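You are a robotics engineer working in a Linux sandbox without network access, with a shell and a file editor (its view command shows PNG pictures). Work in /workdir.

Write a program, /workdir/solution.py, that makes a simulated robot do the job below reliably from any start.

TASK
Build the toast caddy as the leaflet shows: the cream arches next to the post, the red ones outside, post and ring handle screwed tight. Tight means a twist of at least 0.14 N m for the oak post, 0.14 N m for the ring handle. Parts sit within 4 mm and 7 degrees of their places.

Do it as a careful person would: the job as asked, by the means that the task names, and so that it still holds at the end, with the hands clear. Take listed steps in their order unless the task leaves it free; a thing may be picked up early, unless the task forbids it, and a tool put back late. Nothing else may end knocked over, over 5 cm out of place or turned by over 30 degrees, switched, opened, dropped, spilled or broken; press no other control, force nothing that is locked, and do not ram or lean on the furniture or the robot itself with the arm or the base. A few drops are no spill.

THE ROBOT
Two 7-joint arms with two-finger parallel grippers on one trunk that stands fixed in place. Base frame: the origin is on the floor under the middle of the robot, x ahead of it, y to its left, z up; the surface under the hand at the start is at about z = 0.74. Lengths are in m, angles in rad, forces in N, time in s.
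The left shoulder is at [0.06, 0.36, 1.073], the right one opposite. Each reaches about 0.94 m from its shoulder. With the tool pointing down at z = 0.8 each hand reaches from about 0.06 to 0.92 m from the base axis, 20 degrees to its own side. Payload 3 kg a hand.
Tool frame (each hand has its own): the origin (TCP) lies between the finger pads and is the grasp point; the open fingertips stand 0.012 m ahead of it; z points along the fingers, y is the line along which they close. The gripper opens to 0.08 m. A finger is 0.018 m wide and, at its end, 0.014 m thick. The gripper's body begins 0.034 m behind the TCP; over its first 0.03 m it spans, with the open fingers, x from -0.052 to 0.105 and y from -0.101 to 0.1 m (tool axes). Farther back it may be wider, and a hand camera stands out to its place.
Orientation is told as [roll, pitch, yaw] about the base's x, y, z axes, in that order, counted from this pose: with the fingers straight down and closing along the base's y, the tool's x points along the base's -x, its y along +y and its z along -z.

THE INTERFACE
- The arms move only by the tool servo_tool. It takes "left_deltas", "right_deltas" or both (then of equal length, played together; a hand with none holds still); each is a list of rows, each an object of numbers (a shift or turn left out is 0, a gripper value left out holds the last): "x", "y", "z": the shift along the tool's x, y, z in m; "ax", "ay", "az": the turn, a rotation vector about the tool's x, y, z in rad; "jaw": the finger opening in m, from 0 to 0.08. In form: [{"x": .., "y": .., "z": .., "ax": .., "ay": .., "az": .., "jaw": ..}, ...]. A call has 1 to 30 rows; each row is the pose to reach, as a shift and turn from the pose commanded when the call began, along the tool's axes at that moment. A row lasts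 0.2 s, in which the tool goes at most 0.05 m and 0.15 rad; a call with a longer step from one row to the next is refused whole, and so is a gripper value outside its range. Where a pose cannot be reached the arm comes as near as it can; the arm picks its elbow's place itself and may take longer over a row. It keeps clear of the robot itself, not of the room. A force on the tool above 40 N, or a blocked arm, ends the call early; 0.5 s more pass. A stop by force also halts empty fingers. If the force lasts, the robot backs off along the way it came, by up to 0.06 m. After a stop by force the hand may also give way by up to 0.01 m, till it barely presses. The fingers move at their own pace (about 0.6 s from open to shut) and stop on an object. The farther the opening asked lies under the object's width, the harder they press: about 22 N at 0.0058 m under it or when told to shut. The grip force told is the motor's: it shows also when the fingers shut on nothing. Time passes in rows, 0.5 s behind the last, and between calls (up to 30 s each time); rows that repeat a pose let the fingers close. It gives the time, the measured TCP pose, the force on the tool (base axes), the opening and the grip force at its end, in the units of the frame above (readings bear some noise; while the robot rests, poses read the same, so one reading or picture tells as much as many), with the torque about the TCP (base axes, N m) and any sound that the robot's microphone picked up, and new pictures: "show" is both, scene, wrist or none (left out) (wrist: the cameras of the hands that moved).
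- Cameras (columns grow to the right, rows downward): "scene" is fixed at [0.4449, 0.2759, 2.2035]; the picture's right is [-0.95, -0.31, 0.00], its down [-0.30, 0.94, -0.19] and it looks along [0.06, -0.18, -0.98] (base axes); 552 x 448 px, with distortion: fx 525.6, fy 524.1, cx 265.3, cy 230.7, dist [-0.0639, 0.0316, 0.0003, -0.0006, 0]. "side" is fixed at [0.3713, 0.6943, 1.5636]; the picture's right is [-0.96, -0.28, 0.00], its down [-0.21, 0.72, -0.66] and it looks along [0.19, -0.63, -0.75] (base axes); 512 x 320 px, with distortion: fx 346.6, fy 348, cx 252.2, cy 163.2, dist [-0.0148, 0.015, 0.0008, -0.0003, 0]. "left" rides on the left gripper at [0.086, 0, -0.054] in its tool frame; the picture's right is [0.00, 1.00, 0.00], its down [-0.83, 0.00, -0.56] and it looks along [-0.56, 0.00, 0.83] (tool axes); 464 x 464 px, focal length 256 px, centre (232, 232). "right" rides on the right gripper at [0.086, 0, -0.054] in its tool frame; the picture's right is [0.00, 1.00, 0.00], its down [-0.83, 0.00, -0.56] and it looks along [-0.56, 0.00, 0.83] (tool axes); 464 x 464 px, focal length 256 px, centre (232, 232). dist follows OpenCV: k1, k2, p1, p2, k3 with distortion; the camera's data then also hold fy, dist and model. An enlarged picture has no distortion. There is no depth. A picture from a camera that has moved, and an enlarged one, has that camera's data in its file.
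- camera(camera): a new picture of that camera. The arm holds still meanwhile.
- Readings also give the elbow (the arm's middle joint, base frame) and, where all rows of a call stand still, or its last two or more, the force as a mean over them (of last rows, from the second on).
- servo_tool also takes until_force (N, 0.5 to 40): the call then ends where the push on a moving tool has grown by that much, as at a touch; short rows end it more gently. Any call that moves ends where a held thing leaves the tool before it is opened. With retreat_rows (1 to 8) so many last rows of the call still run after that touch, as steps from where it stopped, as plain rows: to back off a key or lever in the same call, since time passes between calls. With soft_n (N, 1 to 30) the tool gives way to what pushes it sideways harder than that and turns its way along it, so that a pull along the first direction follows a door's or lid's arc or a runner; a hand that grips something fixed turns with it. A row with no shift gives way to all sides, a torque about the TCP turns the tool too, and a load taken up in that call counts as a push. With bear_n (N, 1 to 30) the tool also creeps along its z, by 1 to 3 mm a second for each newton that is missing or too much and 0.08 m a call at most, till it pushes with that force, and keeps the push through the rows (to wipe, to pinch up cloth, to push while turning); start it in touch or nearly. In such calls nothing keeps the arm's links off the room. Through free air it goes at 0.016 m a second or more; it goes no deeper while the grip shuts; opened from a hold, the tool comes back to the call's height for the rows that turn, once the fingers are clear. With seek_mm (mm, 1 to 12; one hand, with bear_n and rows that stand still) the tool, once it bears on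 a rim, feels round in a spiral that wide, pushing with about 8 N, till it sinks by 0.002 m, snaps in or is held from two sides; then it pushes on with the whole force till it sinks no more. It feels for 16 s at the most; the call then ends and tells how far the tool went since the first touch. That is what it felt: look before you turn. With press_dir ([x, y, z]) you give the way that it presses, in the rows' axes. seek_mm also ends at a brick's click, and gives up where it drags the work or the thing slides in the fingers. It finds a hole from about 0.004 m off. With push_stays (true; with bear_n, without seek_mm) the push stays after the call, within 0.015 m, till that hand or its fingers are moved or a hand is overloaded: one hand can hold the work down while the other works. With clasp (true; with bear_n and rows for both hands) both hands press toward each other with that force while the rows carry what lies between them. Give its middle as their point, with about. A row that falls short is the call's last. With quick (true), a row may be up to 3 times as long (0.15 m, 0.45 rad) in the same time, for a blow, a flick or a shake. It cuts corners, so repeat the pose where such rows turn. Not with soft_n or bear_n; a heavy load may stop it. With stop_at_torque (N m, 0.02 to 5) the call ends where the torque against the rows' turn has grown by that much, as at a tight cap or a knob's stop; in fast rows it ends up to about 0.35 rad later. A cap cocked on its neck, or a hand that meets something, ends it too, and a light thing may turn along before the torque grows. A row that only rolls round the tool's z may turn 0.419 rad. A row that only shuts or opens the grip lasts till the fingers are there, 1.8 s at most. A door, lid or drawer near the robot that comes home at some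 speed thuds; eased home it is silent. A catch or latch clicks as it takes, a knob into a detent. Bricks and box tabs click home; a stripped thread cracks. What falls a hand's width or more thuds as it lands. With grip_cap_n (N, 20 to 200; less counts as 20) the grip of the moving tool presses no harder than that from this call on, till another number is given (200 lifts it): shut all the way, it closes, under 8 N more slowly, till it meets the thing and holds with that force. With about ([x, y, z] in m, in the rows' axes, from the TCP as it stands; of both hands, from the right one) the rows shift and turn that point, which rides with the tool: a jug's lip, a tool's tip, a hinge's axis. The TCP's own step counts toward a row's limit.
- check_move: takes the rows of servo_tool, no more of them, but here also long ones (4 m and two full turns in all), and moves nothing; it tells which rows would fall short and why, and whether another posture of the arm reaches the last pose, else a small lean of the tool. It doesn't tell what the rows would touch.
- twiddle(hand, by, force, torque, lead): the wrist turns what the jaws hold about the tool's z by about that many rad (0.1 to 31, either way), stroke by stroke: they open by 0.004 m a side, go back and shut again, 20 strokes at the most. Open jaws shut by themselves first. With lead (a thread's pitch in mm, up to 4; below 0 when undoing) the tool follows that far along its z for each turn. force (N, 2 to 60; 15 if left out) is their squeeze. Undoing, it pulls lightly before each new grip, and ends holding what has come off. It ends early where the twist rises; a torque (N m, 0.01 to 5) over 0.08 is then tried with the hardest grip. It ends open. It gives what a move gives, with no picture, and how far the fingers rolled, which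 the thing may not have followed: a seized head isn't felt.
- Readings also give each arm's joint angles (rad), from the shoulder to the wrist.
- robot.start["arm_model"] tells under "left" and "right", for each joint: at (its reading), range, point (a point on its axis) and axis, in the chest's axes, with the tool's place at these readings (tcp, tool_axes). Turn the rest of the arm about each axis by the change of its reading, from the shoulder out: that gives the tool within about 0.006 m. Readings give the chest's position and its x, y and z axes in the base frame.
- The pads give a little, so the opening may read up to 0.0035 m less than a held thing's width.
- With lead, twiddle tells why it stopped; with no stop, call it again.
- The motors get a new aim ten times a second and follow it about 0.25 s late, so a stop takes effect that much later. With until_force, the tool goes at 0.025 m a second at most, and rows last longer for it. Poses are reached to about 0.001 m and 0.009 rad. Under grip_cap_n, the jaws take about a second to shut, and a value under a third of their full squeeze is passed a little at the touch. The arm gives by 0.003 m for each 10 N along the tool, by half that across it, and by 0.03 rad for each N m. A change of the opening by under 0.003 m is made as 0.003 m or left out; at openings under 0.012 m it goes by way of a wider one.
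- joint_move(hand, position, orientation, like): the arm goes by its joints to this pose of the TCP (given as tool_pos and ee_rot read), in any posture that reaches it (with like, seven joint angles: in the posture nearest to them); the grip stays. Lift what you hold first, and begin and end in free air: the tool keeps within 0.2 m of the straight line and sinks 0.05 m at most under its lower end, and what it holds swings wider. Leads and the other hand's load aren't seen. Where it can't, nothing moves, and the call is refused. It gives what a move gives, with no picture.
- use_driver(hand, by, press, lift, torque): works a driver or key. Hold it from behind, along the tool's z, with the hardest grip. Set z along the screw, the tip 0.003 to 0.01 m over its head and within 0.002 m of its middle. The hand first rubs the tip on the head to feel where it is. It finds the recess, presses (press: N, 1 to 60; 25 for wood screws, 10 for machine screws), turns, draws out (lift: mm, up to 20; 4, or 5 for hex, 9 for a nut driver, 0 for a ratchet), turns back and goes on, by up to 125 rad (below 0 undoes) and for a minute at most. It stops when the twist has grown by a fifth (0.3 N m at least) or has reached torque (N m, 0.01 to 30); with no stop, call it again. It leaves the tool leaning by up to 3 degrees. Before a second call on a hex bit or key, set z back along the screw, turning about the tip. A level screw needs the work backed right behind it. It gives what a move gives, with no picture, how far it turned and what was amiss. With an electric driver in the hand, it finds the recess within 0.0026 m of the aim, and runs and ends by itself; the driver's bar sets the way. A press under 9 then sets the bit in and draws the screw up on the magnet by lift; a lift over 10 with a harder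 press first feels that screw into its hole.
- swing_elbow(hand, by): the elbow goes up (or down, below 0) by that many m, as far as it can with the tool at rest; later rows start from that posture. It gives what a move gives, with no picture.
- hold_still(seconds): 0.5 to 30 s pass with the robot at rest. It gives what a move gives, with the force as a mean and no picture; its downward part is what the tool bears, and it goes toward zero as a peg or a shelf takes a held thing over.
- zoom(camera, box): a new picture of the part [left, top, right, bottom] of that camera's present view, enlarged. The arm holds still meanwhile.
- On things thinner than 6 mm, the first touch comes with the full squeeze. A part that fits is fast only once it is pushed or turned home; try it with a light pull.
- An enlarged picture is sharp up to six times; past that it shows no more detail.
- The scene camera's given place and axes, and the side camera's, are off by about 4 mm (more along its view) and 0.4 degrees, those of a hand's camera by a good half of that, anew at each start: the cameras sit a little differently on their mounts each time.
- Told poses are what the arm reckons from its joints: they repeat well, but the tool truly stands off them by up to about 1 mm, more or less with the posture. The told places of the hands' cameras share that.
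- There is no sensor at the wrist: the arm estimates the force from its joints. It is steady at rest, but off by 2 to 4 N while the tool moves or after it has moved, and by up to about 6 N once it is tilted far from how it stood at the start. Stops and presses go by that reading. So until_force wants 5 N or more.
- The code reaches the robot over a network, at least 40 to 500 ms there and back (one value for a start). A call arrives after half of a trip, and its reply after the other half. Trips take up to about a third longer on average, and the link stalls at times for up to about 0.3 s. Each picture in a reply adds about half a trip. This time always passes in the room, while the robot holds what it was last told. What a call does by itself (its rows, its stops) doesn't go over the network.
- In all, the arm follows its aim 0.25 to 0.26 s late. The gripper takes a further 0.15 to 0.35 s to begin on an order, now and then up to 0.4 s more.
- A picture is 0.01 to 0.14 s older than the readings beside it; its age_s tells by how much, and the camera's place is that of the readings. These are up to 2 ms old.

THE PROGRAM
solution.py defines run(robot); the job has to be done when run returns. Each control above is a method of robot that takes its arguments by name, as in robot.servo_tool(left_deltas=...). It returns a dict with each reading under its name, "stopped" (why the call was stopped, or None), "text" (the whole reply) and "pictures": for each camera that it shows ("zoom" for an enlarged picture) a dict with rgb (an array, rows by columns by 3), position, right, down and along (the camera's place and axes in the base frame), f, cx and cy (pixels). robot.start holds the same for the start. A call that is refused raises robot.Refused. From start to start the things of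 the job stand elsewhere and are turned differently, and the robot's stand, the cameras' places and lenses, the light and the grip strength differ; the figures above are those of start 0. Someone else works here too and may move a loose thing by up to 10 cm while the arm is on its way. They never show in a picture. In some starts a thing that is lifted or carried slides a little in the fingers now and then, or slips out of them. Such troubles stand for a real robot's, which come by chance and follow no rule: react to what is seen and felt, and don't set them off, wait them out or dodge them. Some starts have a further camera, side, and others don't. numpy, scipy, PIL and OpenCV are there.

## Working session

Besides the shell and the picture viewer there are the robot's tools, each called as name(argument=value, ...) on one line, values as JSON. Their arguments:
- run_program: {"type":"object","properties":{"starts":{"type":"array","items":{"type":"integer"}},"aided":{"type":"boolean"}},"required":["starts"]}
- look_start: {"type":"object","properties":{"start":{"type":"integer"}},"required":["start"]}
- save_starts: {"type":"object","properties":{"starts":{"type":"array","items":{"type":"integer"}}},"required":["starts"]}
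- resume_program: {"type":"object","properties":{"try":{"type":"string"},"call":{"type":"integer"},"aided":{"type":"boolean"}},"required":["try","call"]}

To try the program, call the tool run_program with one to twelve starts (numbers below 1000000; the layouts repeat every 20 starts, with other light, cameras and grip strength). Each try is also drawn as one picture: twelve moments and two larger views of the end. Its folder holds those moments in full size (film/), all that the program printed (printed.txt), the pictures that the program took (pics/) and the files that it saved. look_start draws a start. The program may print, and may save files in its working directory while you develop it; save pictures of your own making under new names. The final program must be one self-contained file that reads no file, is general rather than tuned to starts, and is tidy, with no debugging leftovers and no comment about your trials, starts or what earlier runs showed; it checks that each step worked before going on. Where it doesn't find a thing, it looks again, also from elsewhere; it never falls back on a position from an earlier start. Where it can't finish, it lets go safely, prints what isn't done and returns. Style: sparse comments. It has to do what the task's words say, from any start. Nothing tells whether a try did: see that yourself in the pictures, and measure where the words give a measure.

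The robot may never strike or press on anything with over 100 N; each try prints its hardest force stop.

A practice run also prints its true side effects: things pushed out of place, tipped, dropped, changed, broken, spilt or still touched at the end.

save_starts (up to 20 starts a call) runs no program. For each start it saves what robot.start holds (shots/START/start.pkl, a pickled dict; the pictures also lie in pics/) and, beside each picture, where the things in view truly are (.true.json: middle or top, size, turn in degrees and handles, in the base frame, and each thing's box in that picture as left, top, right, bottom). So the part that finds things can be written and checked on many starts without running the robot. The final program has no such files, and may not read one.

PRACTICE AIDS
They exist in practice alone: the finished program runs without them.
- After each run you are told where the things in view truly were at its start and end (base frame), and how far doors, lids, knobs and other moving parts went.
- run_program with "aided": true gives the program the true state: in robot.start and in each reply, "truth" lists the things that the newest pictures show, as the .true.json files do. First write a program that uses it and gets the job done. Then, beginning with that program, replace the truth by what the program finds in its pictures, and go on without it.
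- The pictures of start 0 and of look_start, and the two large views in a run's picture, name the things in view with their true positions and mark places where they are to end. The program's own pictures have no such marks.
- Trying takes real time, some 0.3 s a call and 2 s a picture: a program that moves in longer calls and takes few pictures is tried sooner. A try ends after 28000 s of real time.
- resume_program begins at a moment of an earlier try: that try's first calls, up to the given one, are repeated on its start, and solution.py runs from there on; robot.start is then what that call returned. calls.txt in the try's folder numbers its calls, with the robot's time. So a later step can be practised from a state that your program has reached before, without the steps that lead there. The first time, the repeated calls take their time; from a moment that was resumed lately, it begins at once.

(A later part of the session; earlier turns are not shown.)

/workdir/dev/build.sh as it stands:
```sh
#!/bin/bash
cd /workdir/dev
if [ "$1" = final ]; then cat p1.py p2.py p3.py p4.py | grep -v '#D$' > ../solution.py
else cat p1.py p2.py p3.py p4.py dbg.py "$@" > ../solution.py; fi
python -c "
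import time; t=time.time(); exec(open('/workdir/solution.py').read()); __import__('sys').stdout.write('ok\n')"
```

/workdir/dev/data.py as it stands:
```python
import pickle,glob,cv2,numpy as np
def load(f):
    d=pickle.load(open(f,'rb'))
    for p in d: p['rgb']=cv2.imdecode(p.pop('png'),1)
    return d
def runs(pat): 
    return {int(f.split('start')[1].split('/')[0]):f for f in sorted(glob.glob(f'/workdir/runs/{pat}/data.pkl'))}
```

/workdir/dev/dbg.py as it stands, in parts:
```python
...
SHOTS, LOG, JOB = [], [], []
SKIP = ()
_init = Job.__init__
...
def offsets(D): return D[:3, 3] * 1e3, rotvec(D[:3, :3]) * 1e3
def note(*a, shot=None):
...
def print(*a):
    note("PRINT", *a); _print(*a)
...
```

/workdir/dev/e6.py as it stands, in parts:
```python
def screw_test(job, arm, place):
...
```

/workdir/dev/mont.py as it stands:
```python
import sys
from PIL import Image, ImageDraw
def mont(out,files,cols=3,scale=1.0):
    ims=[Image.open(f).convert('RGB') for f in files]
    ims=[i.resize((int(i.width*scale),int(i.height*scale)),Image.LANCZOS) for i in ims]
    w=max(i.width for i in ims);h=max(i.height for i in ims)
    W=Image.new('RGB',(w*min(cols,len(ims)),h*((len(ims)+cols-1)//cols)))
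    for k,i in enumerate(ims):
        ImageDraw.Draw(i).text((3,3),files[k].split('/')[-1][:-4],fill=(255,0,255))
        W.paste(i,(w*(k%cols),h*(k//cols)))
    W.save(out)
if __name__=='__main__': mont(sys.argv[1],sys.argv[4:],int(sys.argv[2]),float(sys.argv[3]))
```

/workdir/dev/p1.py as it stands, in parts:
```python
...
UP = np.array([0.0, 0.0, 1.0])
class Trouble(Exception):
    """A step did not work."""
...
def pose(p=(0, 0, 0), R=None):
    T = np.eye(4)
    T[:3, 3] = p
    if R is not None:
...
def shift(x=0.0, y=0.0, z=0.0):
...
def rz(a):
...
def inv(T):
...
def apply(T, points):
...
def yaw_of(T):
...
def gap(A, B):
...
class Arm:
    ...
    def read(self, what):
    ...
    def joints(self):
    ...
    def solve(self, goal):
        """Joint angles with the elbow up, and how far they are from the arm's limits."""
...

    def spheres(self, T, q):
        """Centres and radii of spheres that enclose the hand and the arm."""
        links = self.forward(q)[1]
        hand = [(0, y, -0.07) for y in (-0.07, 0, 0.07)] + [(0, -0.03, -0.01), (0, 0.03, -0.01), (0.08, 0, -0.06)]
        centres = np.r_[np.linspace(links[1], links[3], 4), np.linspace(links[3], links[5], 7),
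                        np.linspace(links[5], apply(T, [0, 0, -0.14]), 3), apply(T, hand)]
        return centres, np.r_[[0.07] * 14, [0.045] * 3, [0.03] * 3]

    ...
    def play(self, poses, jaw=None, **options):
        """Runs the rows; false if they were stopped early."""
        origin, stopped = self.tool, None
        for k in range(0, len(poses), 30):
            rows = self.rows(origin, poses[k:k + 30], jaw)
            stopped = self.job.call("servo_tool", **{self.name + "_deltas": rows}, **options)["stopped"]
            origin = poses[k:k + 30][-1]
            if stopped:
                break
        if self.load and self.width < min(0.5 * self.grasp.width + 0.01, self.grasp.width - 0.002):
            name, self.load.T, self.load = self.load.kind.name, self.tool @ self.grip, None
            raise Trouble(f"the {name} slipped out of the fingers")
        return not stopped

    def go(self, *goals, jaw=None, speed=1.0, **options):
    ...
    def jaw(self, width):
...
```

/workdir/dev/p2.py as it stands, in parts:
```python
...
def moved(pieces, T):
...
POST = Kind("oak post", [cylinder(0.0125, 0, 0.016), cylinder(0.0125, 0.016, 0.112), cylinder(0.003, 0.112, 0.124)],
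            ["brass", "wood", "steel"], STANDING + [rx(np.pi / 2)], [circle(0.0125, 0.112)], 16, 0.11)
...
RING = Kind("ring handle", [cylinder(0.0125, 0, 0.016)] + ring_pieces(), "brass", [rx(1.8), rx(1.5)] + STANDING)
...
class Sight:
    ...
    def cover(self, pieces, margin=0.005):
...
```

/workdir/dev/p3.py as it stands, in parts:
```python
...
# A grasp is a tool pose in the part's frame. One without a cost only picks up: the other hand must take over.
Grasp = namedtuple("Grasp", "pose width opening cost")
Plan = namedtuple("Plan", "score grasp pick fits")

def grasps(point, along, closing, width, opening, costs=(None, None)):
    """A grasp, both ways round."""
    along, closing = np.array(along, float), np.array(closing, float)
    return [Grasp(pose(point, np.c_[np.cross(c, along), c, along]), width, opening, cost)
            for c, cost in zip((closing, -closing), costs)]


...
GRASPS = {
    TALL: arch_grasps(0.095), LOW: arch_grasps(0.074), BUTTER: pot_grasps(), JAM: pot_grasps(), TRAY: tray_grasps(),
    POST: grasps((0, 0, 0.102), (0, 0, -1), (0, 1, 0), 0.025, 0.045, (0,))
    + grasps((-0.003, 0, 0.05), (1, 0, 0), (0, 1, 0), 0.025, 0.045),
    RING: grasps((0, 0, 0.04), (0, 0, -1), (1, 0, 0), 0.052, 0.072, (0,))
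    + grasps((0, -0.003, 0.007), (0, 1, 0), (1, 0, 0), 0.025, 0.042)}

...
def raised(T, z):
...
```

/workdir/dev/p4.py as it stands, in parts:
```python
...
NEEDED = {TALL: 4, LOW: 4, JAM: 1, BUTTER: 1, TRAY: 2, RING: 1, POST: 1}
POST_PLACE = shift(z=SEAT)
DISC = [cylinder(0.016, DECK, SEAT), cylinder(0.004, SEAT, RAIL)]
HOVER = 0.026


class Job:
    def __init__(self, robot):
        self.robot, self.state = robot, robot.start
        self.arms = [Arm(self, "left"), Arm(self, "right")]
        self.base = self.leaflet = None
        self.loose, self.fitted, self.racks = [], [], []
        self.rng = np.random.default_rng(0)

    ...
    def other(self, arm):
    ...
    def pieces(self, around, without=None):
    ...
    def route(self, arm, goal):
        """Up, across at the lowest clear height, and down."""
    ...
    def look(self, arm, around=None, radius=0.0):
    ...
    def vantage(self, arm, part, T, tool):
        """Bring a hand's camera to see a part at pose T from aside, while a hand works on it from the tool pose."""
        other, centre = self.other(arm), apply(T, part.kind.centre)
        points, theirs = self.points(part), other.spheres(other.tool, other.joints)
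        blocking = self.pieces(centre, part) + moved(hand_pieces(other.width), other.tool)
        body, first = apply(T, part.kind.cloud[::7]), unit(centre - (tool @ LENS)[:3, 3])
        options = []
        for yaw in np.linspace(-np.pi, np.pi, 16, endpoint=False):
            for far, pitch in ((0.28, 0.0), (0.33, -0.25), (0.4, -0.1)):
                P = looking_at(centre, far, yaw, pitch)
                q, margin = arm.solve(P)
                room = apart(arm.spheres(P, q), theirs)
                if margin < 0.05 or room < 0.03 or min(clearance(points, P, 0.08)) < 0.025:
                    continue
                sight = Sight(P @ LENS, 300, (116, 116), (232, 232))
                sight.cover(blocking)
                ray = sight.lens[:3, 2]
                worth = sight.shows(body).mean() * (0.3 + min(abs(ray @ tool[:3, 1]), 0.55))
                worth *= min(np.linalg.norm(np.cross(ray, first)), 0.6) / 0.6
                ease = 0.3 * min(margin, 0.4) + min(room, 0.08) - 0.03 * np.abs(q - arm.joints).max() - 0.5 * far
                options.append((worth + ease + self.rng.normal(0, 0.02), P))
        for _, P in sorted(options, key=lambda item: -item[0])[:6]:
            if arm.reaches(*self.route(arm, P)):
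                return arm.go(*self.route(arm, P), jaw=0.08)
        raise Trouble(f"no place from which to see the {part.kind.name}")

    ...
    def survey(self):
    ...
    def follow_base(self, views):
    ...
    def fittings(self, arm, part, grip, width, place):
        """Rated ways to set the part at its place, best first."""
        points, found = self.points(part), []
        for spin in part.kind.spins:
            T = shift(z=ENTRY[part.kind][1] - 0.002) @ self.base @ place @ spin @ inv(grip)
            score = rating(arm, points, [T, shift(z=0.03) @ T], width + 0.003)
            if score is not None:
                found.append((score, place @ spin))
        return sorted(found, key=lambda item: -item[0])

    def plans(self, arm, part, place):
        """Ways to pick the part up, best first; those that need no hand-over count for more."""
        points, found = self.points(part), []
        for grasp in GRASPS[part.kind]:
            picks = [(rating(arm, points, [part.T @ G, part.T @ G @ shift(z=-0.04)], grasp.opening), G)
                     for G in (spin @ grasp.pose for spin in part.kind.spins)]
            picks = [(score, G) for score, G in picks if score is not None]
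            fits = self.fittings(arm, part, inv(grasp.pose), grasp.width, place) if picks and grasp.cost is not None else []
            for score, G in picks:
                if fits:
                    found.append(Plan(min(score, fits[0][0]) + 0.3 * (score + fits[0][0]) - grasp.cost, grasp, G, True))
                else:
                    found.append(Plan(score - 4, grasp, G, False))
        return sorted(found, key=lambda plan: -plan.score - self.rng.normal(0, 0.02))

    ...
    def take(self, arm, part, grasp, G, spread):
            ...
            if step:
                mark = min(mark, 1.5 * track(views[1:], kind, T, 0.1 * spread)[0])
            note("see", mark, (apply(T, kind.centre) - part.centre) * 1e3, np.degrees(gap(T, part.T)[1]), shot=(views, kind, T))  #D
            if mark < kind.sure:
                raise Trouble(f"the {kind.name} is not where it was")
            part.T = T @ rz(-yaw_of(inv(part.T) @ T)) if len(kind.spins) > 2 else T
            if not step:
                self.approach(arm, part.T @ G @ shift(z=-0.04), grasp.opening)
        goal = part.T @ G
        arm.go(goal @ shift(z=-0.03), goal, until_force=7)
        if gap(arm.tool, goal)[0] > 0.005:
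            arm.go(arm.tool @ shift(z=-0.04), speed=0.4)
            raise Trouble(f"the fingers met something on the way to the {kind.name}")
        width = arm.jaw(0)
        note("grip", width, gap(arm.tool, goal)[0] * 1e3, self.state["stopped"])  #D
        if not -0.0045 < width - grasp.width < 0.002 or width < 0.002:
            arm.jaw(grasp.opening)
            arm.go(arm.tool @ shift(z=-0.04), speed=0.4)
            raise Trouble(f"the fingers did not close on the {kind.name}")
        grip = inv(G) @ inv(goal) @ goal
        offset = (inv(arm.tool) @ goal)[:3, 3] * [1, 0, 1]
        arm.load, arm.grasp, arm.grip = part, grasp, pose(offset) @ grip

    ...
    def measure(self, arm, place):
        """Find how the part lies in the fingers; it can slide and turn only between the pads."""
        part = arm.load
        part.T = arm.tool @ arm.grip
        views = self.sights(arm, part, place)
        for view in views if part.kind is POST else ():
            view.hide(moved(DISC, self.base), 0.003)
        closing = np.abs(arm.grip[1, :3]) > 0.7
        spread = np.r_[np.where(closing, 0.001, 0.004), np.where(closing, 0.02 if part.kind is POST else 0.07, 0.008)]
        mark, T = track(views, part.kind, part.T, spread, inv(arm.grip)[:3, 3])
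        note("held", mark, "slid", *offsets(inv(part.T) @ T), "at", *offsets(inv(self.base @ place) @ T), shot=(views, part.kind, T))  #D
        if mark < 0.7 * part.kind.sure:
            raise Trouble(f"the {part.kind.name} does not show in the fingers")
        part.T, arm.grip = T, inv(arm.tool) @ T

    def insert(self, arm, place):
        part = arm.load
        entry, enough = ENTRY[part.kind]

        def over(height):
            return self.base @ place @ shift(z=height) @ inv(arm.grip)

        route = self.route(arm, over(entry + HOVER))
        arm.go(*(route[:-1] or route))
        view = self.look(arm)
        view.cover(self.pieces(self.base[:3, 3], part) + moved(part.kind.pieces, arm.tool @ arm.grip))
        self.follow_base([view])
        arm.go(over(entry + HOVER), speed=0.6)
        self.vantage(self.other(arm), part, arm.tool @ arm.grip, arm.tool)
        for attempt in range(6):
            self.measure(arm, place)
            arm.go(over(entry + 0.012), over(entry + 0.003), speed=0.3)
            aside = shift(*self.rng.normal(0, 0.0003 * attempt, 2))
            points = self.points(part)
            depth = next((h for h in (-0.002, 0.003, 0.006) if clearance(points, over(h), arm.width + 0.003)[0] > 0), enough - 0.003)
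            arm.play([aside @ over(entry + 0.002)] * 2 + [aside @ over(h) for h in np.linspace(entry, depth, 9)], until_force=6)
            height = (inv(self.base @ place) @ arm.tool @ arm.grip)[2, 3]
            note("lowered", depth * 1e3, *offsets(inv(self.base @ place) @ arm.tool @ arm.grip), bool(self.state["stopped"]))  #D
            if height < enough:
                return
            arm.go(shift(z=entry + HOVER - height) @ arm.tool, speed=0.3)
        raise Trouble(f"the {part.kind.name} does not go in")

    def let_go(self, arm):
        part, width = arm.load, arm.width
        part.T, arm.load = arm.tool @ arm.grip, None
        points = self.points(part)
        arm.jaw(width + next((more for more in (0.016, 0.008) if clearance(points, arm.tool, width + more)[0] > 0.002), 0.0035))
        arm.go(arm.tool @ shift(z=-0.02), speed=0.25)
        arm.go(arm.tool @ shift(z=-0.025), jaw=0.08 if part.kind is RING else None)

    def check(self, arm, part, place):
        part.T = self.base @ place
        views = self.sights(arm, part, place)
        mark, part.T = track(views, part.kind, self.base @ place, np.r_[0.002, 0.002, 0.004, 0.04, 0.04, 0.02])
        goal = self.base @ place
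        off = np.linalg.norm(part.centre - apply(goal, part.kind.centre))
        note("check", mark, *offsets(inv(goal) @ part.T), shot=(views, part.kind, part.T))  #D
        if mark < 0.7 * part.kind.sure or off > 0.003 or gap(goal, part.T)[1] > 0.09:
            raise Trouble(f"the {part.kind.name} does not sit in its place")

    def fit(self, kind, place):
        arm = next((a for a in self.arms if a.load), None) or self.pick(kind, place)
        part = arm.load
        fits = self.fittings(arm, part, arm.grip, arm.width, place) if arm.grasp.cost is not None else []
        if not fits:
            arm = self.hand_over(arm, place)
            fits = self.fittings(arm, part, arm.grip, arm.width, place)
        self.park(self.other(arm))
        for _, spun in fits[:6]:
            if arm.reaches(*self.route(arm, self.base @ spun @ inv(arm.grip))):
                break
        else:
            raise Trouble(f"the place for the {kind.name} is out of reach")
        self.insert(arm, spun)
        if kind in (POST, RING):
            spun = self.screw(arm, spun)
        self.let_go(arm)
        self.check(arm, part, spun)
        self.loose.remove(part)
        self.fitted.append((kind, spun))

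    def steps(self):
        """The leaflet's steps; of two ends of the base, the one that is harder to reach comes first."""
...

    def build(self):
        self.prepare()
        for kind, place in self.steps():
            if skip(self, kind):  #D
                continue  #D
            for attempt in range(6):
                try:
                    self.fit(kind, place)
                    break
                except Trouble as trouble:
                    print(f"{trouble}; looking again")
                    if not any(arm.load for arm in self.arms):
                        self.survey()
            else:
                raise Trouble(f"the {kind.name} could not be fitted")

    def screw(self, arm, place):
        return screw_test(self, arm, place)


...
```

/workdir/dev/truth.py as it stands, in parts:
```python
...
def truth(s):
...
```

View /workdir/dev/m.png

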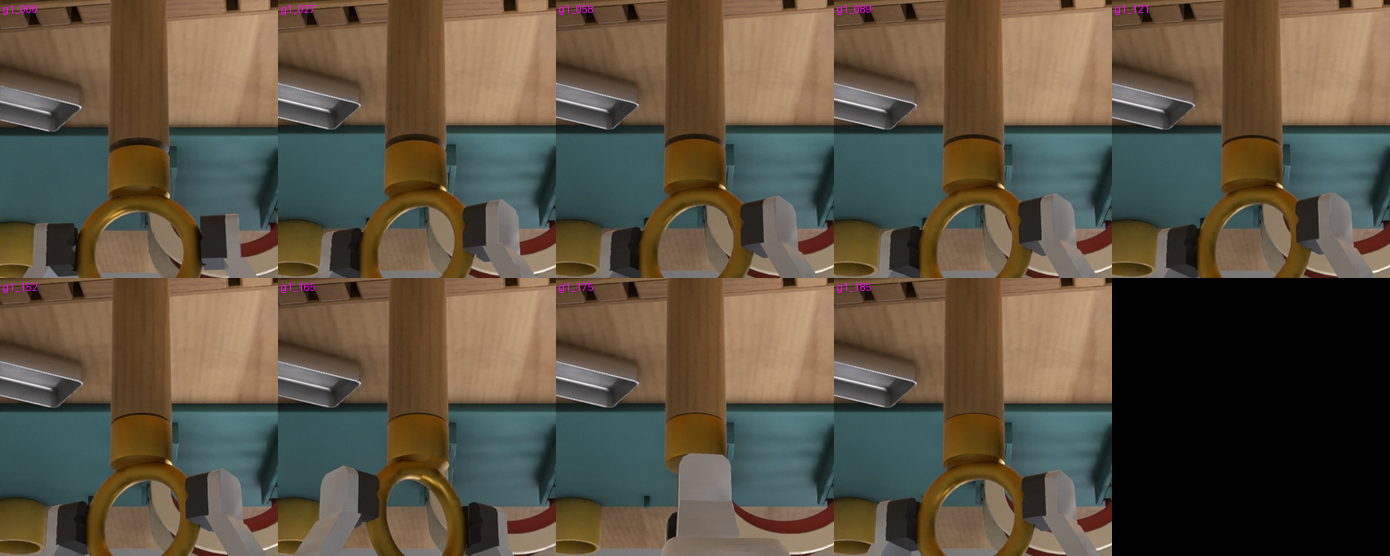

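View /workdir/runs/012_start0/film.png

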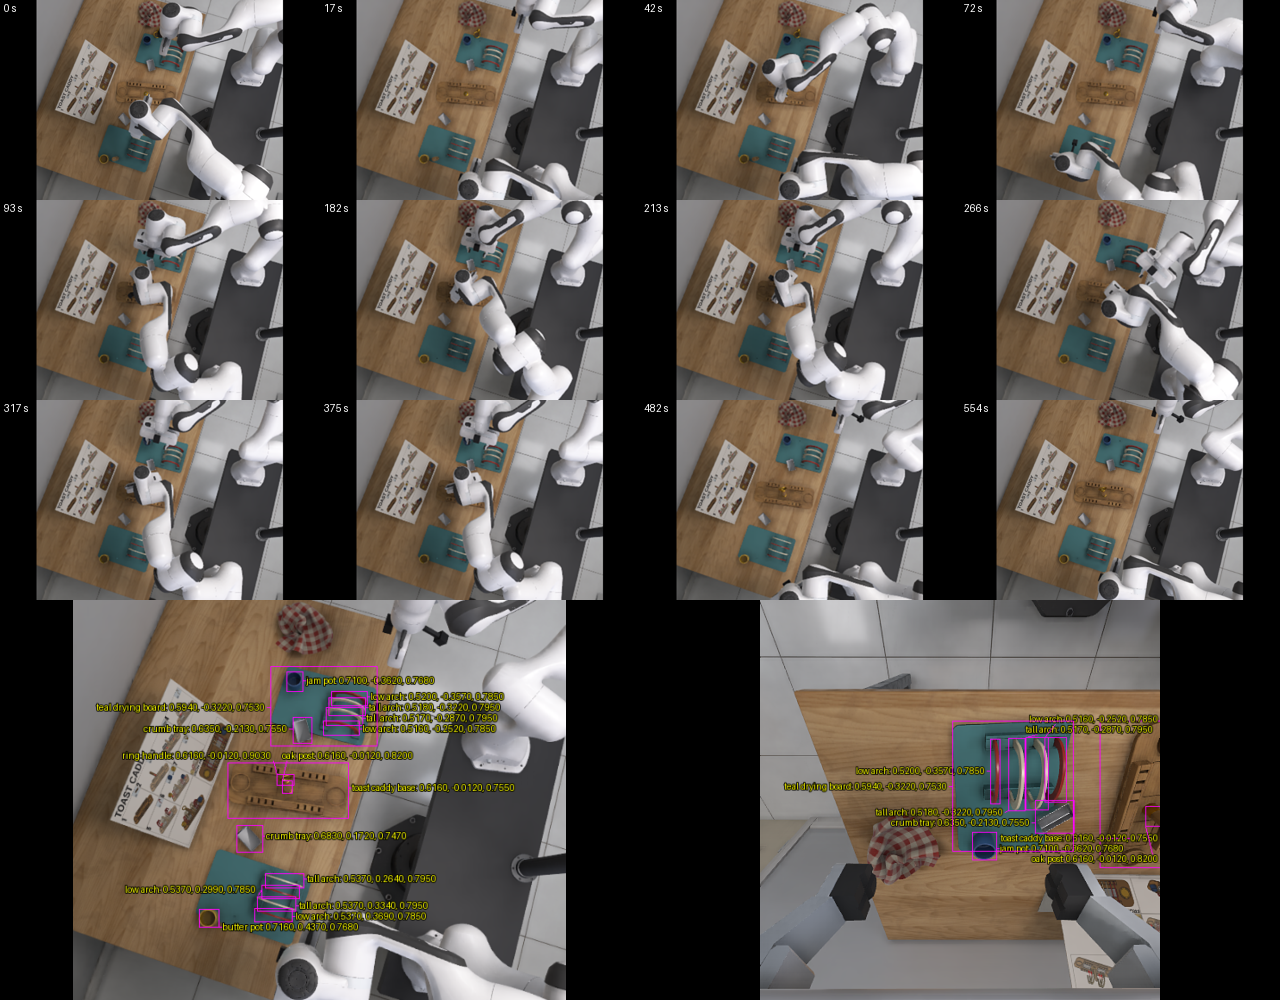

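```bash
cd /workdir/runs; awk '$2>370 && $2<400' 012_start0/calls.txt; for s in 21 28; do grep -n -B3 -A3 "left the tool" 012_start$s/log.txt | cut -c1-260; done; grep -E "grip|chose|see" 012_start22/log.txt | cut -c1-200 | tail -28; ls 012_start0/pics | tail -3
```

```text
203 370.9 s servo_tool
204 371.9 s servo_tool
205 372.9 s servo_tool
206 373.9 s servo_tool
207 374.9 s servo_tool
208 375.9 s servo_tool
209 376.0 s zoom
210 377.6 s servo_tool
211 383.2 s servo_tool
212 384.9 s servo_tool
213 385.9 s servo_tool
214 386.9 s servo_tool
215 387.9 s servo_tool
216 388.9 s servo_tool
217 389.8 s servo_tool
218 391.5 s servo_tool
219 396.6 s servo_tool
220 396.7 s camera
221 398.6 s servo_tool
222 398.7 s camera
49-48 t385 stroke 16.5 908.9 [-0.9 1.9 -0.2] 0.02 0.0491
50-49 t405 16.6:0.04/-0 16.7:0.10/-1 16.8:0.05/-1 16.9:0.00/1 17.0:0.01/-2 17.1:-0.01/2 17.2:0.04/2 17.3:0.12/-1 17.4:0.03/-1 17.5:0.00/-1 0.049
51-50 t417 17.6:-0.06/1 17.7:0.01/-1 17.8:0.02/-0 17.9:0.02/0 18.0:0.02/1 18.1:-0.02/2 18.2:0.09/2 18.3:0.02/2 18.4:0.08/1 18.5:0.24/1 0.049
52:51 t424 REPLY servo_tool stopped in row 2 (left hand): the held thing left the tool; the commanded pose is now the measured one
53-52 t424 PRINT the ring handle slipped out of the fingers; looking again
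54-53 t455 base [-1.7 -1.8 -0.0] 1.5 0.0652
55-54 t455 find base 0.523
53-52 t428 stroke 16.5 910.3 [-3.3 -0.4 2.3] -0.2 0.049
54-53 t452 16.6:-0.10/0 16.7:-0.19/-0 16.8:-0.04/1 16.9:-0.14/1 17.0:-0.16/1 17.1:0.02/0 17.2:-0.03/0 17.3:-0.18/0 17.4:-0.09/0 17.5:-0.06/2 0.049
55-54 t466 17.6:-0.16/3 17.7:0.04/3 17.8:-0.04/2 17.9:0.01/2 18.0:0.07/3 18.1:0.07/5 18.2:0.02/3 18.3:-0.20/4 18.4:-0.25/2 18.5:0.09/3 0.049
56:55 t475 REPLY servo_tool stopped in row 2 (left hand): the held thing left the tool; the commanded pose is now the measured one
57-56 t475 PRINT the ring handle slipped out of the fingers; looking again
58-57 t507 base [-5.4 -3.5 0.3] 0.663 0.261
59-58 t507 find base 0.868
10 t52 chose left oak post [626.3 475.2 810.3] 4.8 True [0.02 0.03 -1.00] [0.35 0.94 0.03]
11 t68 see 0.288 [3.6 -2.7 -4.7] 2.3 #14
12 t71 see 0.311 [-3.4 1.2 4.5] 2.6 #14 #15
13 t75 grip 0.0245 0.619 None
35 t228 chose right ring handle [609.9 -359.7 756.3] -1.6 False [0.05 -0.13 -0.99] [0.92 -0.38 0.10]
36 t231 see 0.908 [-0.8 6.9 -8.0] 7.4 #33
37 t234 see 0.657 [-0.5 -5.7 8.3] 2.9 #33 #34
38 t242 grip 0.0292 1.4 None
48 t266 chose right ring handle [607.8 -362.2 755.6] -1.5 False [0.04 -0.12 -0.99] [0.93 -0.37 0.08]
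49 t277 see 0.933 [1.4 2.9 -2.9] 7.3 #41
50 t281 see 0.683 [-2.5 -1.9 4.3] 2.6 #41 #42
51 t289 grip 0.0292 0.959 None
61 t313 chose right ring handle [606.1 -364.7 756.0] -1.0 False [0.04 0.01 -1.00] [0.97 -0.26 0.03]
62 t326 see 0.947 [1.1 4.6 -5.3] 8.3 #49
63 t330 see 0.689 [-2.0 -3.9 6.5] 2.7 #49 #50
64 t338 grip 0.0292 1.6 None
74 t362 chose right ring handle [604.2 -367.5 756.8] -1.0 False [0.06 -0.18 -0.98] [0.96 -0.26 0.10]
75 t374 see 0.917 [1.7 5.5 -7.3] 11.5 #57
76 t378 see 0.659 [-2.5 -4.9 8.1] 2.9 #57 #58
77 t386 grip 0.0291 1.3 None
87 t407 chose right ring handle [602.6 -369.7 756.6] -1.0 False [0.04 0.08 -1.00] [0.99 -0.15 0.03]
88 t420 see 0.857 [-0.2 9.5 -7.8] 9.8 #65
89 t424 see 0.664 [-0.5 -9.9 8.5] 1.8 #65 #66
90 t432 grip 0.0287 0.784 None
100 t457 chose right ring handle [602.6 -373.5 756.7] -1.0 False [0.11 -0.01 -0.99] [0.97 -0.23 0.11]
101 t471 see 0.941 [1.1 4.0 -4.6] 4.9 #73
102 t474 see 0.718 [-1.7 -3.1 5.0] 3.0 #73 #74
103 t483 grip 0.0292 0.663 None
335_right.png
337_right.json
337_right.png
```

```bash
cd /workdir/runs/012_start22; python ../../dev/mont.py /workdir/dev/m.png 3 0.9 o037_33.jpg o037_34.jpg o050_41.jpg o050_42.jpg o076_57.jpg o076_58.jpg; cd /workdir/dev; python - <<'E'
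from truth import truth
for s in range(20):
    for t in truth(s):
        if 'ring' in t['name']: print(s,t['centre'],t['yaw'],t['tilt'],t['foot_top_z'],end=' | ')
    print([(t['centre'][2],t['tilt']) for t in truth(s) if 'tray' in t['name']])
E
```

```text
0 [0.664, -0.439, 0.752] 178.0 91 [0.739, 0.765] | [(0.747, 0), (0.755, 10)]
1 [0.638, -0.491, 0.754] -33.0 111 [0.729, 0.778] | [(0.755, 0), (0.755, 0)]
2 [0.61, -0.358, 0.757] -111.0 101 [0.738, 0.776] | [(0.755, 0), (0.755, 0)]
3 [0.452, -0.428, 0.749] 146.0 101 [0.73, 0.768] | [(0.755, 0), (0.755, 0)]
4 [0.565, -0.504, 0.749] -95.0 101 [0.73, 0.768] | [(0.755, 0), (0.755, 0)]
5 [0.544, -0.357, 0.757] -107.0 101 [0.738, 0.776] | [(0.755, 0), (0.755, 0)]
6 [0.55, -0.365, 0.76] 116.0 91 [0.747, 0.773] | [(0.755, 0), (0.755, 0)]
7 [0.532, -0.323, 0.757] 165.0 81 [0.733, 0.781] | [(0.755, 0), (0.755, 0)]
8 [0.341, -0.529, 0.752] 173.0 91 [0.739, 0.765] | [(0.755, 0), (0.755, 0)]
9 [0.683, -0.444, 0.757] -146.0 101 [0.738, 0.776] | [(0.755, 0), (0.755, 0)]
10 [0.582, -0.307, 0.757] -99.0 101 [0.738, 0.776] | [(0.755, 0), (0.755, 0)]
11 [0.646, -0.477, 0.754] 15.0 111 [0.729, 0.778] | [(0.755, 0), (0.753, 8)]
12 [0.643, -0.38, 0.757] -178.0 82 [0.733, 0.78] | [(0.747, 0), (0.755, 0)]
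13 [0.46, -0.461, 0.751] 27.0 106 [0.73, 0.773] | [(0.755, 0), (0.755, 0)]
14 [0.484, -0.592, 0.749] 148.0 101 [0.73, 0.768] | [(0.755, 0), (0.755, 0)]
15 [0.521, -0.332, 0.752] 174.0 91 [0.739, 0.765] | [(0.755, 0), (0.755, 0)]
16 [0.529, -0.561, 0.749] -94.0 101 [0.73, 0.768] | [(0.755, 0), (0.755, 0)]
17 [0.655, -0.356, 0.757] -135.0 101 [0.738, 0.776] | [(0.755, 0), (0.752, 7)]
18 [0.525, -0.509, 0.749] 107.0 101 [0.73, 0.768] | [(0.755, 0), (0.755, 0)]
19 [0.539, -0.487, 0.754] 36.0 111 [0.729, 0.779] | [(0.755, 0), (0.755, 0)]
```

View /workdir/dev/m.png

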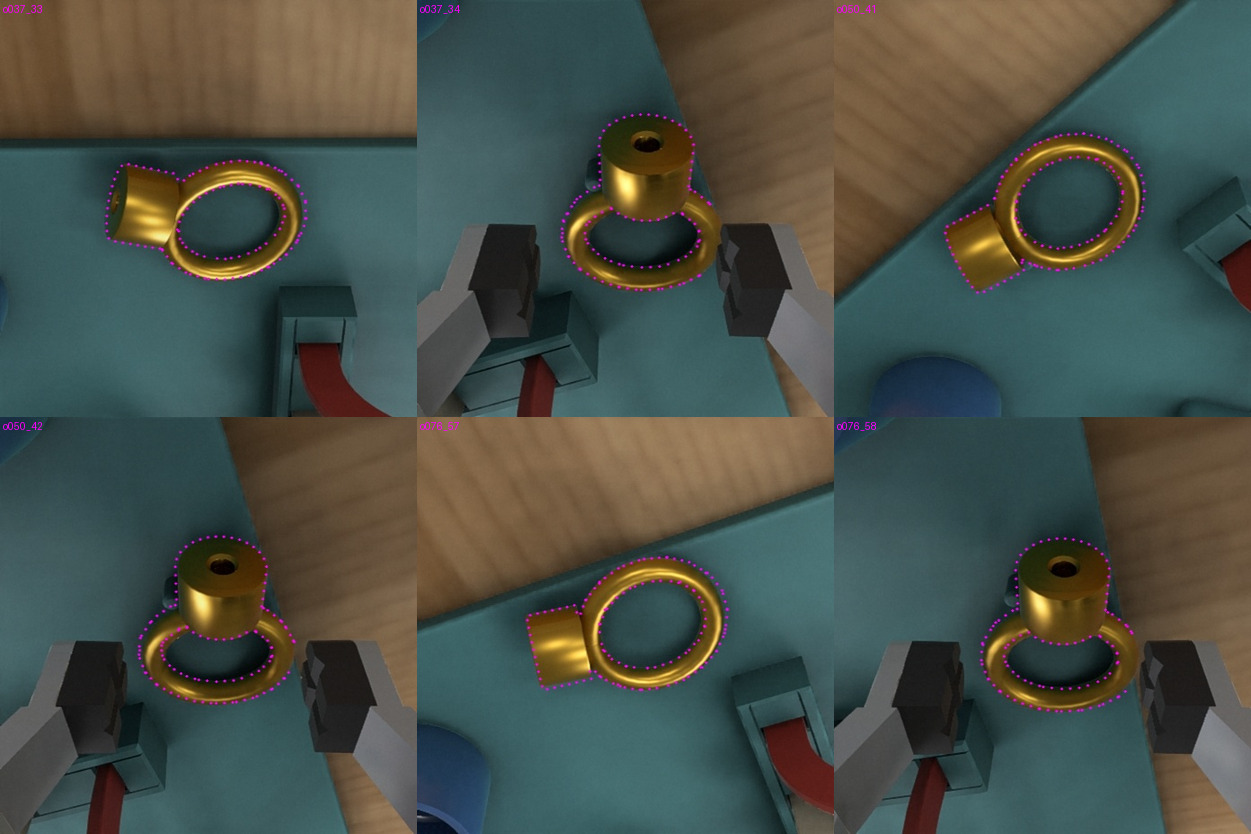

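```bash
cd /workdir/dev; python - <<'E'
from data import *
d=load('/workdir/runs/012_start22/data.pkl')
ims=[]
for n,(x,y) in ((34,(200,195)),(42,(190,195)),(58,(198,190)),(41,(210,290))):
    im=d[n]['rgb'][y-45:y+45,x-45:x+45].astype(float)
    im=np.clip(255*(im/255)**0.6,0,255).astype('uint8')
    ims.append(cv2.resize(im,None,fx=4,fy=4,interpolation=cv2.INTER_CUBIC)); print(n,d[n]['f'],d[n]['position'],d[n]['along'])
cv2.imwrite('m.png',np.hstack(ims)[...,::-1])
E
```

```text
34 479.2 [ 0.6947 -0.3841  0.8655] [-0.3729  0.123  -0.9198]
42 475.4 [ 0.6981 -0.3857  0.8669] [-0.4021  0.0938 -0.9108]
58 479.2 [ 0.6934 -0.3905  0.8659] [-0.3826  0.1244 -0.9155]
41 928.4 [ 0.4966 -0.4747  0.9862] [ 0.3929  0.3967 -0.8296]
```

View /workdir/dev/m.png

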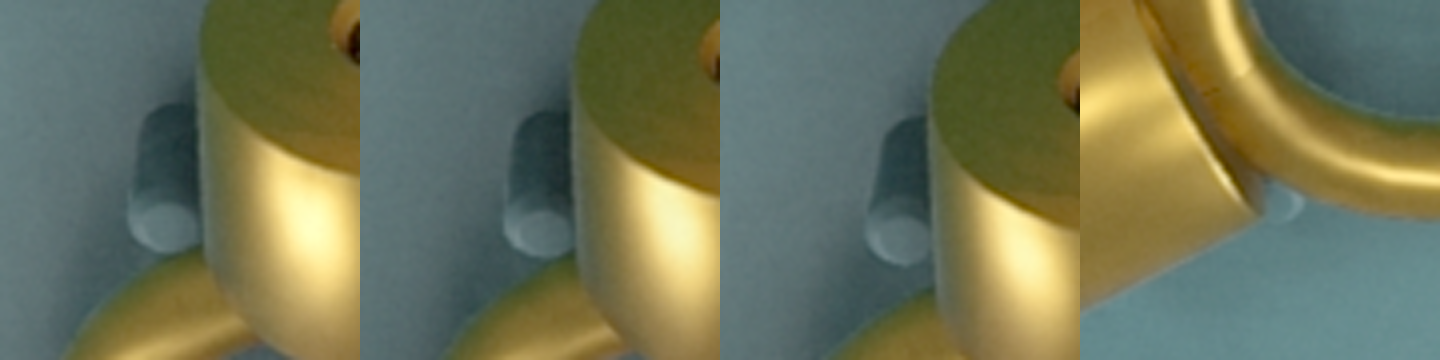

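```bash
cd /workdir/dev; python - <<'E'
from truth import truth
import numpy as np
np.set_printoptions(suppress=True,linewidth=200,precision=0)
for s in range(20):
    T=truth(s); out=[]
    for b in [t for t in T if 'board' in t['name']]:
        a=np.radians(b['yaw']); R=np.array([[np.cos(a),-np.sin(a)],[np.sin(a),np.cos(a)]])
        loc=lambda t:(np.array(t['centre'][:2])-b['centre'][:2])@R*1e3
        own=[t for t in T if t is not b and np.abs(loc(t)).max()<200 and any(k in t['name'] for k in('arch','post','ring','pot'))]
        ar=np.array([loc(t) for t in own if 'arch' in t['name']])
        out.append(f"{'L' if b['centre'][1]>0 else 'R'} yaw{b['yaw']:.0f} sz{np.array(b['size'])*1e3} arches{ar.mean(0)} "+' '.join(f"{t['name'][:4]}{loc(t)}" for t in own if 'arch' not in t['name']))
    print(s,' || '.join(sorted(out)))
E
```

```text
0 R yaw-88 sz[210. 310.  26.] arches[-20. -76.] jam [ 44. 115.] ring[119.  66.]
1 R yaw-90 sz[210. 310.  26.] arches[-21. -75.] jam [ 45. 115.] ring[116.  93.]
2 L yaw-85 sz[210. 310.  26.] arches[ 21. -74.] butt[ 57. 153.] oak [-75.  35.]
3 L yaw-91 sz[210. 310.  26.] arches[ 21. -75.] butt[-90. 135.] oak [-75.  36.]
4 L yaw-86 sz[210. 310.  26.] arches[ 21. -75.] butt[-83. -36.] oak [-75.  34.]
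5 R yaw-90 sz[210. 310.  26.] arches[-21. -75.] jam [ 45. 115.] ring[ 82. -51.]
6 L yaw-96 sz[210. 310.  26.] arches[ 20. -75.] butt[ -3. 137.] oak [-75.  35.]
7 L yaw-90 sz[210. 310.  26.] arches[ 20. -75.] butt[-90. 108.] oak [-75.  35.]
8 L yaw-85 sz[210. 310.  26.] arches[ 20. -75.] butt[ 98. 142.] oak [-75.  35.]
9 L yaw-95 sz[210. 310.  26.] arches[ 20. -75.] butt[-61. 163.] oak [-74.  36.]
10 R yaw-92 sz[210. 310.  26.] arches[-21. -75.] jam [ 46. 115.] ring[ 88. -60.]
11 L yaw-90 sz[210. 310.  26.] arches[ 21. -75.] butt[-83. -90.] oak [-75.  34.]
12 L yaw-90 sz[210. 310.  26.] arches[ 21. -75.] butt[139. 145.] oak [-75.  35.]
13 R yaw-90 sz[210. 310.  26.] arches[-21. -75.] jam [41. 61.] ring[136. -35.]
14 R yaw-90 sz[210. 310.  26.] arches[-20. -75.] jam [ 20. 106.] ring[167. -11.]
15 L yaw-89 sz[210. 310.  26.] arches[ 20. -75.] butt[-12. 140.] oak [-75.  35.]
16 L yaw-94 sz[210. 310.  26.] arches[ 20. -75.] butt[ 48. 145.] oak [-75.  36.]
17 R yaw-90 sz[210. 310.  26.] arches[-21. -75.] jam [ 45. 115.] ring[81. 10.]
18 L yaw-90 sz[210. 310.  26.] arches[ 21. -75.] butt[-66. 140.] oak [-75.  35.]
19 R yaw-90 sz[210. 310.  26.] arches[-21. -75.] jam [ 45. 115.] ring[112. -56.]
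```

```bash
cd /workdir/runs; python - <<'E'
import re,numpy as np
for s in (0,21,22,28):
    L=open(f'012_start{s}/log.txt').read().split('chose right ring')[0]
    v=np.array([[float(x) for x in m] for m in re.findall(r'(\d+\.\d):(-?[\d.]+)/(-?\d+)',L)])
    print(s,' '.join(f'{x*100:.0f}' for x in v[:,1]),'| F',v[20:,2].mean().round(1), re.findall(r'base \[.*',L)[-1])
E
grep -h grasp_force -r 012_start*/printed.txt | head; python - <<'E'
import pickle
for s in range(0,20,3):
    d=pickle.load(open(f'/workdir/shots/{s}/start.pkl','rb')); print(list(d.keys()) if s==0 else '', d['left_grasp_force'])
E
```

```text
0 -7 4 15 4 4 -8 -14 8 -2 3 5 -5 3 -7 9 -9 2 1 19 21 17 19 32 17 23 18 16 36 32 35 32 3 40 28 40 27 22 41 34 20 26 19 14 27 38 31 18 8 29 28 | F 3.9 base [-1.3 2.3 0.0] -4.4 0.791
21 -5 -2 4 0 -4 -5 -4 -6 -1 9 11 6 13 6 7 -4 -1 3 2 15 27 29 28 35 45 58 46 39 27 26 62 54 57 41 21 53 63 48 44 41 | F 4.0 base [1.2 1.5 0.3] 0.212 0.179
22 9 1 -6 5 -7 3 16 5 2 -9 -2 -5 -6 7 14 -5 -2 -1 -12 7 10 14 19 12 33 46 34 51 60 43 34 43 47 26 30 33 34 23 52 51 43 13 8 43 48 35 39 25 48 48 | F 3.0 base [-1.6 0.5 0.4] -4.9 0.785
28 -10 -7 -9 -24 -11 0 -13 7 -9 9 -24 2 -11 -14 -5 1 2 -7 7 3 10 9 19 21 11 40 35 23 40 27 27 57 12 35 27 24 14 8 61 36 24 34 20 33 35 33 34 28 7 30 | F 3.6 base [-1.4 2.7 0.1] -4.3 0.803
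['stopped', 'text', 'clock', 'left_tool_pos', 'left_ee_rot', 'left_force', 'left_ft_torque', 'left_gripper_width', 'left_grasp_force', 'left_joint angles', 'left_elbow', 'right_tool_pos', 'right_ee_rot', 'right_force', 'right_ft_torque', 'right_gripper_width', 'right_grasp_force', 'right_joint angles', 'right_elbow', 'chest position', 'chest axes', 'pictures', 'arm_model'] 0.2
 0.0
 0.1
 0.1
 0.0
 0.0
 0.0
```

```bash
cd /workdir/dev
python - <<'E'
import re
def sub(f,a,b,n=1):
    s=open(f).read(); assert s.count(a)>=1,(f,a); open(f,'w').write(s.replace(a,b) if n==0 else s.replace(a,b,n))
sub('p1.py','''        if self.load and self.width < min(0.5 * self.grasp.width + 0.01, self.grasp.width - 0.002):''',
'''        if self.load and self.width < 0.45 * self.grasp.width:''')
sub('p1.py','''hand = [(0, y, -0.07) for y in (-0.07, 0, 0.07)] + [(0, -0.03, -0.01), (0, 0.03, -0.01), (0.08, 0, -0.06)]''',
'''hand = [(0, y, -0.07) for y in (-0.07, 0, 0.07)] + [(0, -0.03, -0.01), (0, 0.03, -0.01), (0.08, 0, -0.06), (0, 0, -0.07)]''')
sub('p1.py','''def spheres(self, T, q):
        """Centres and radii of spheres that enclose the hand and the arm."""''','''def spheres(self, T, q, rolling=False):
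        """Centres and radii of spheres that enclose the hand and the arm."""''')
sub('p1.py','''[0.045] * 3, [0.03] * 3]''','''[0.045] * 3, [0.03] * 3, 0.115 * rolling]''')
sub('p3.py','''    RING: grasps((0, 0, 0.04), (0, 0, -1), (1, 0, 0), 0.052, 0.072, (0,))
    + grasps((0, -0.003, 0.007), (0, 1, 0), (1, 0, 0), 0.025, 0.042)}''','''    RING: grasps((0, 0, 0.06), (0, 0, -1), (0, 1, 0), 0.0075, 0.024, (0,))
    + grasps((0, 0, 0.04), (0, 0, -1), (1, 0, 0), 0.052, 0.072, (0.6,))
    + grasps((0, -0.003, 0.007), (0, 1, 0), (1, 0, 0), 0.025, 0.042)
    + grasps((0, -0.003, 0), (0, 1, 0), (1, 0, 0), 0.025, 0.042, ease=-0.5)
    + grasps((0, -0.0075, 0.035), (0, 1, 0), (1, 0, 0), 0.052, 0.066, ease=-0.5)}''')
sub('p3.py','''"pose width opening cost")''','''"pose width opening cost ease")''')
sub('p3.py','''costs=(None, None)):''','''costs=(None, None), ease=0.0):''')
sub('p3.py','''width, opening, cost)
''','''width, opening, cost, ease)
''')
sub('p4.py','''        self.loose, self.fitted, self.racks = [], [], []''','''        self.loose, self.fitted, self.racks, self.tried = [], [], [], []''')
sub('p4.py','''other.spheres(other.tool, other.joints)''','''other.spheres(other.tool, other.joints, part.kind in (POST, RING))''')
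sub('p4.py','''            for score, G in picks:
                if fits:
                    found.append(Plan(min(score, fits[0][0]) + 0.3 * (score + fits[0][0]) - grasp.cost, grasp, G, True))
                else:
                    found.append(Plan(score - 4, grasp, G, False))''','''            for score, G in picks:
                score = min(score, fits[0][0]) + 0.3 * (score + fits[0][0]) - grasp.cost if fits else score + grasp.ease - 4
                tried = sum(np.linalg.norm(apply(part.T, G[:3, 3]) - point) < 0.005 for point in self.tried)
                found.append(Plan(score - tried, grasp, G, bool(fits)))''')
sub('p4.py','''        goal = part.T @ G
        arm.go(''','''        goal = part.T @ G
        self.tried.append(goal[:3, 3])
        arm.go(''')
sub('p4.py','''        grip = inv(G) @ inv(goal) @ goal
        offset = (inv(arm.tool) @ goal)[:3, 3] * [1, 0, 1]
        arm.load, arm.grasp, arm.grip = part, grasp, pose(offset) @ grip''','''        offset = (inv(arm.tool) @ goal)[:3, 3] * [1, 0, 1]
        arm.load, arm.grasp, arm.grip = part, grasp, pose(offset) @ inv(G)''')
sub('p4.py','''        route = self.route(arm, over(entry + HOVER))
        arm.go(*(route[:-1] or route))
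''','''        route = self.route(arm, over(entry + HOVER))
        arm.go(*route[:-1], raised(route[-1], route[0][2, 3]))
''')
sub('p4.py','''    def screw(self, arm, place):
        return screw_test(self, arm, place)
''','')
sub('p4.py','''    def let_go(self, arm):''','''    def twist(self, arm, angle, sink):
        """Turn the held part clockwise about its own axis."""
        start, axis = arm.tool, (arm.tool @ arm.grip)[:3, 3]
        shares = np.linspace(0, 1, int(angle / 0.135) + 2)[1:]
        poses = [pose(axis - s * sink * UP) @ rz(-s * angle) @ pose(-axis) @ start for s in shares]
        if not arm.play(poses + poses[-1:]):
            raise Trouble(f"the {arm.load.kind.name} cannot be turned")

    def regrip(self, arm, height):
        """Open, wind the wrist back as far as it goes, and shut again on the part that stands on its stud."""
        part, grasp = arm.load, GRASPS[arm.load.kind][0]
        standing = arm.tool @ arm.grip
        part.T, arm.load = pose([*standing[:2, 3], height]) @ rz(yaw_of(standing)), None
        arm.jaw(0.074 if part.kind is RING else grasp.opening)
        wrist = arm.joints[6]
        ahead = (yaw_of(part.T @ grasp.pose) - yaw_of(arm.tool)) % (2 * np.pi / len(part.kind.spins))
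        back = max(a for a in ahead + 2 * np.pi / len(part.kind.spins) * np.arange(-1, 16) if wrist + a < arm.limits[6, 1] - 0.3)
        part.T = part.T @ rz(back - yaw_of(part.T @ grasp.pose) + yaw_of(arm.tool))
        arm.play([part.T @ rz(a) @ grasp.pose for a in np.linspace(-back, 0, int(abs(back) / 0.135) + 2)])
        if not -0.0045 < arm.jaw(0) - grasp.width < 0.003:
            raise Trouble(f"the {part.kind.name} is not on its stud")
        arm.load, arm.grasp, arm.grip = part, grasp, inv(grasp.pose)

    def screw(self, arm, place):
        """Run the part down its thread, then go on in small steps under a light push until the twist has risen."""
        part, watcher = arm.load, self.other(arm)
        seat = (self.base @ place)[2, 3]
        turned, twists = 0.0, []

        def room():
            return arm.joints[6] - arm.limits[6, 0] - 0.3

        def height():
            return seat + LEAD * max(THREAD - turned, 0)

        while turned < THREAD - 1.201:
            angle = min(max(room(), 0), THREAD - 1.2 - turned)
            self.twist(arm, angle, LEAD * angle)
            turned += angle
            self.regrip(arm, height())
            note("stroke", turned, arm.width, arm.joints[6], arm.read("force"), *offsets(inv(self.base @ place) @ arm.tool @ arm.grip))  #D
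        self.watch(watcher, part)
        heading, push = self.base, 0.0
        while len(twists) < 10 or np.mean(twists[-4:]) - np.mean(twists[:8]) < 0.22:
            if room() < 0.1:
                self.regrip(arm, height())
                push = 0.0
            sink = 0.002 if not push else 0.0003 * (arm.read("force")[2] < 5 and push < 0.005)
            self.twist(arm, 0.1, sink)
            turned, push = turned + 0.1, push + sink
            twists.append(arm.read("ft_torque")[2])
            TW.append(f"{twists[-1] * 100:.0f}/{arm.read('force')[2]:.0f}/{arm.width * 1e3:.1f}")  #D
            if len(twists) > 12 and len(twists) % 3 == 0:
                self.watch(watcher, part)
                if gap(self.base, heading)[1] > 0.1:
                    break
            if turned > THREAD + 7:
                raise Trouble(f"the {part.kind.name} does not come tight")
        self.twist(arm, 0.15, 0)
        note("tight", turned, *TW, arm.read("ft_torque")[2], arm.width); TW.clear()  #D
        self.watch(watcher, part)
        return pose(place[:3, 3]) @ rz(yaw_of(inv(self.base) @ arm.tool @ arm.grip))

    def watch(self, arm, part):
        view = self.look(arm, self.base[:3, 3], 0.19)
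        view.cover(self.pieces(self.base[:3, 3], part) + moved(part.kind.pieces, part.T))
        self.follow_base([view])

    def let_go(self, arm):''')
sub('p4.py','''        view = self.look(arm)
        view.cover(self.pieces(self.base[:3, 3], part) + moved(part.kind.pieces, arm.tool @ arm.grip))
        self.follow_base([view])
''','''        part.T = arm.tool @ arm.grip
        self.watch(arm, part)
''')
sub('p4.py','''HOVER = 0.026
''','''HOVER = 0.026
LEAD, THREAD = 0.001 / (2 * np.pi), 18.4
''')
sub('p4.py','''        arm.go(arm.tool @ shift(z=-0.025), jaw=0.08 if part.kind is RING else None)''','''        arm.go(arm.tool @ shift(z=-0.025))''')
sub('p4.py','''        self.fitted.append((kind, spun))
''','''        self.fitted.append((kind, spun))
        self.tried = []
''')
sub('p4.py','''                    if not any(arm.load for arm in self.arms):
                        self.survey()''','''                    if not any(arm.load for arm in self.arms):
                        self.back_off()
                        self.survey()''')
sub('p4.py','''    def build(self):''','''    def back_off(self):
        for arm in self.arms:
            if not arm.load and arm.read("grasp_force") > 5:
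                arm.jaw(arm.width + 0.012)
                arm.go(arm.tool @ shift(z=-0.04), speed=0.4)

    def build(self):''')
sub('dbg.py','SKIP = ()','SKIP = (); TW = []')
E
./build.sh
```

```text
ok
```

```bash
cd /workdir/dev; cat > sub.py <<'E'
def sub(f,a,b,n=1):
    s=open('/workdir/dev/'+f).read(); assert s.count(a)>=1,(f,a[:60]); open('/workdir/dev/'+f,'w').write(s.replace(a,b) if n==0 else s.replace(a,b,n))
E
python - <<'E'
from sub import sub
sub('p4.py','''            if score is not None:
                found.append((score, place @ spin))''','''            if score is not None and part.kind in SCREWED:
                score += 0.3 * min(arm.solve(T)[0][6] - arm.limits[6, 0] - 4, 0)
            if score is not None:
                found.append((score, place @ spin))''')
sub('p4.py','in (POST, RING)','in SCREWED',0)
sub('p4.py','POST_PLACE = ','SCREWED = (POST, RING)\nPOST_PLACE = ')
sub('p4.py','''note("check", mark, *offsets(inv(goal) @ part.T), shot''','''note("check", mark, *offsets(inv(goal) @ part.T), np.degrees(yaw_of(inv(self.base) @ part.T)), shot''')
E
./build.sh
```

```text
ok
```

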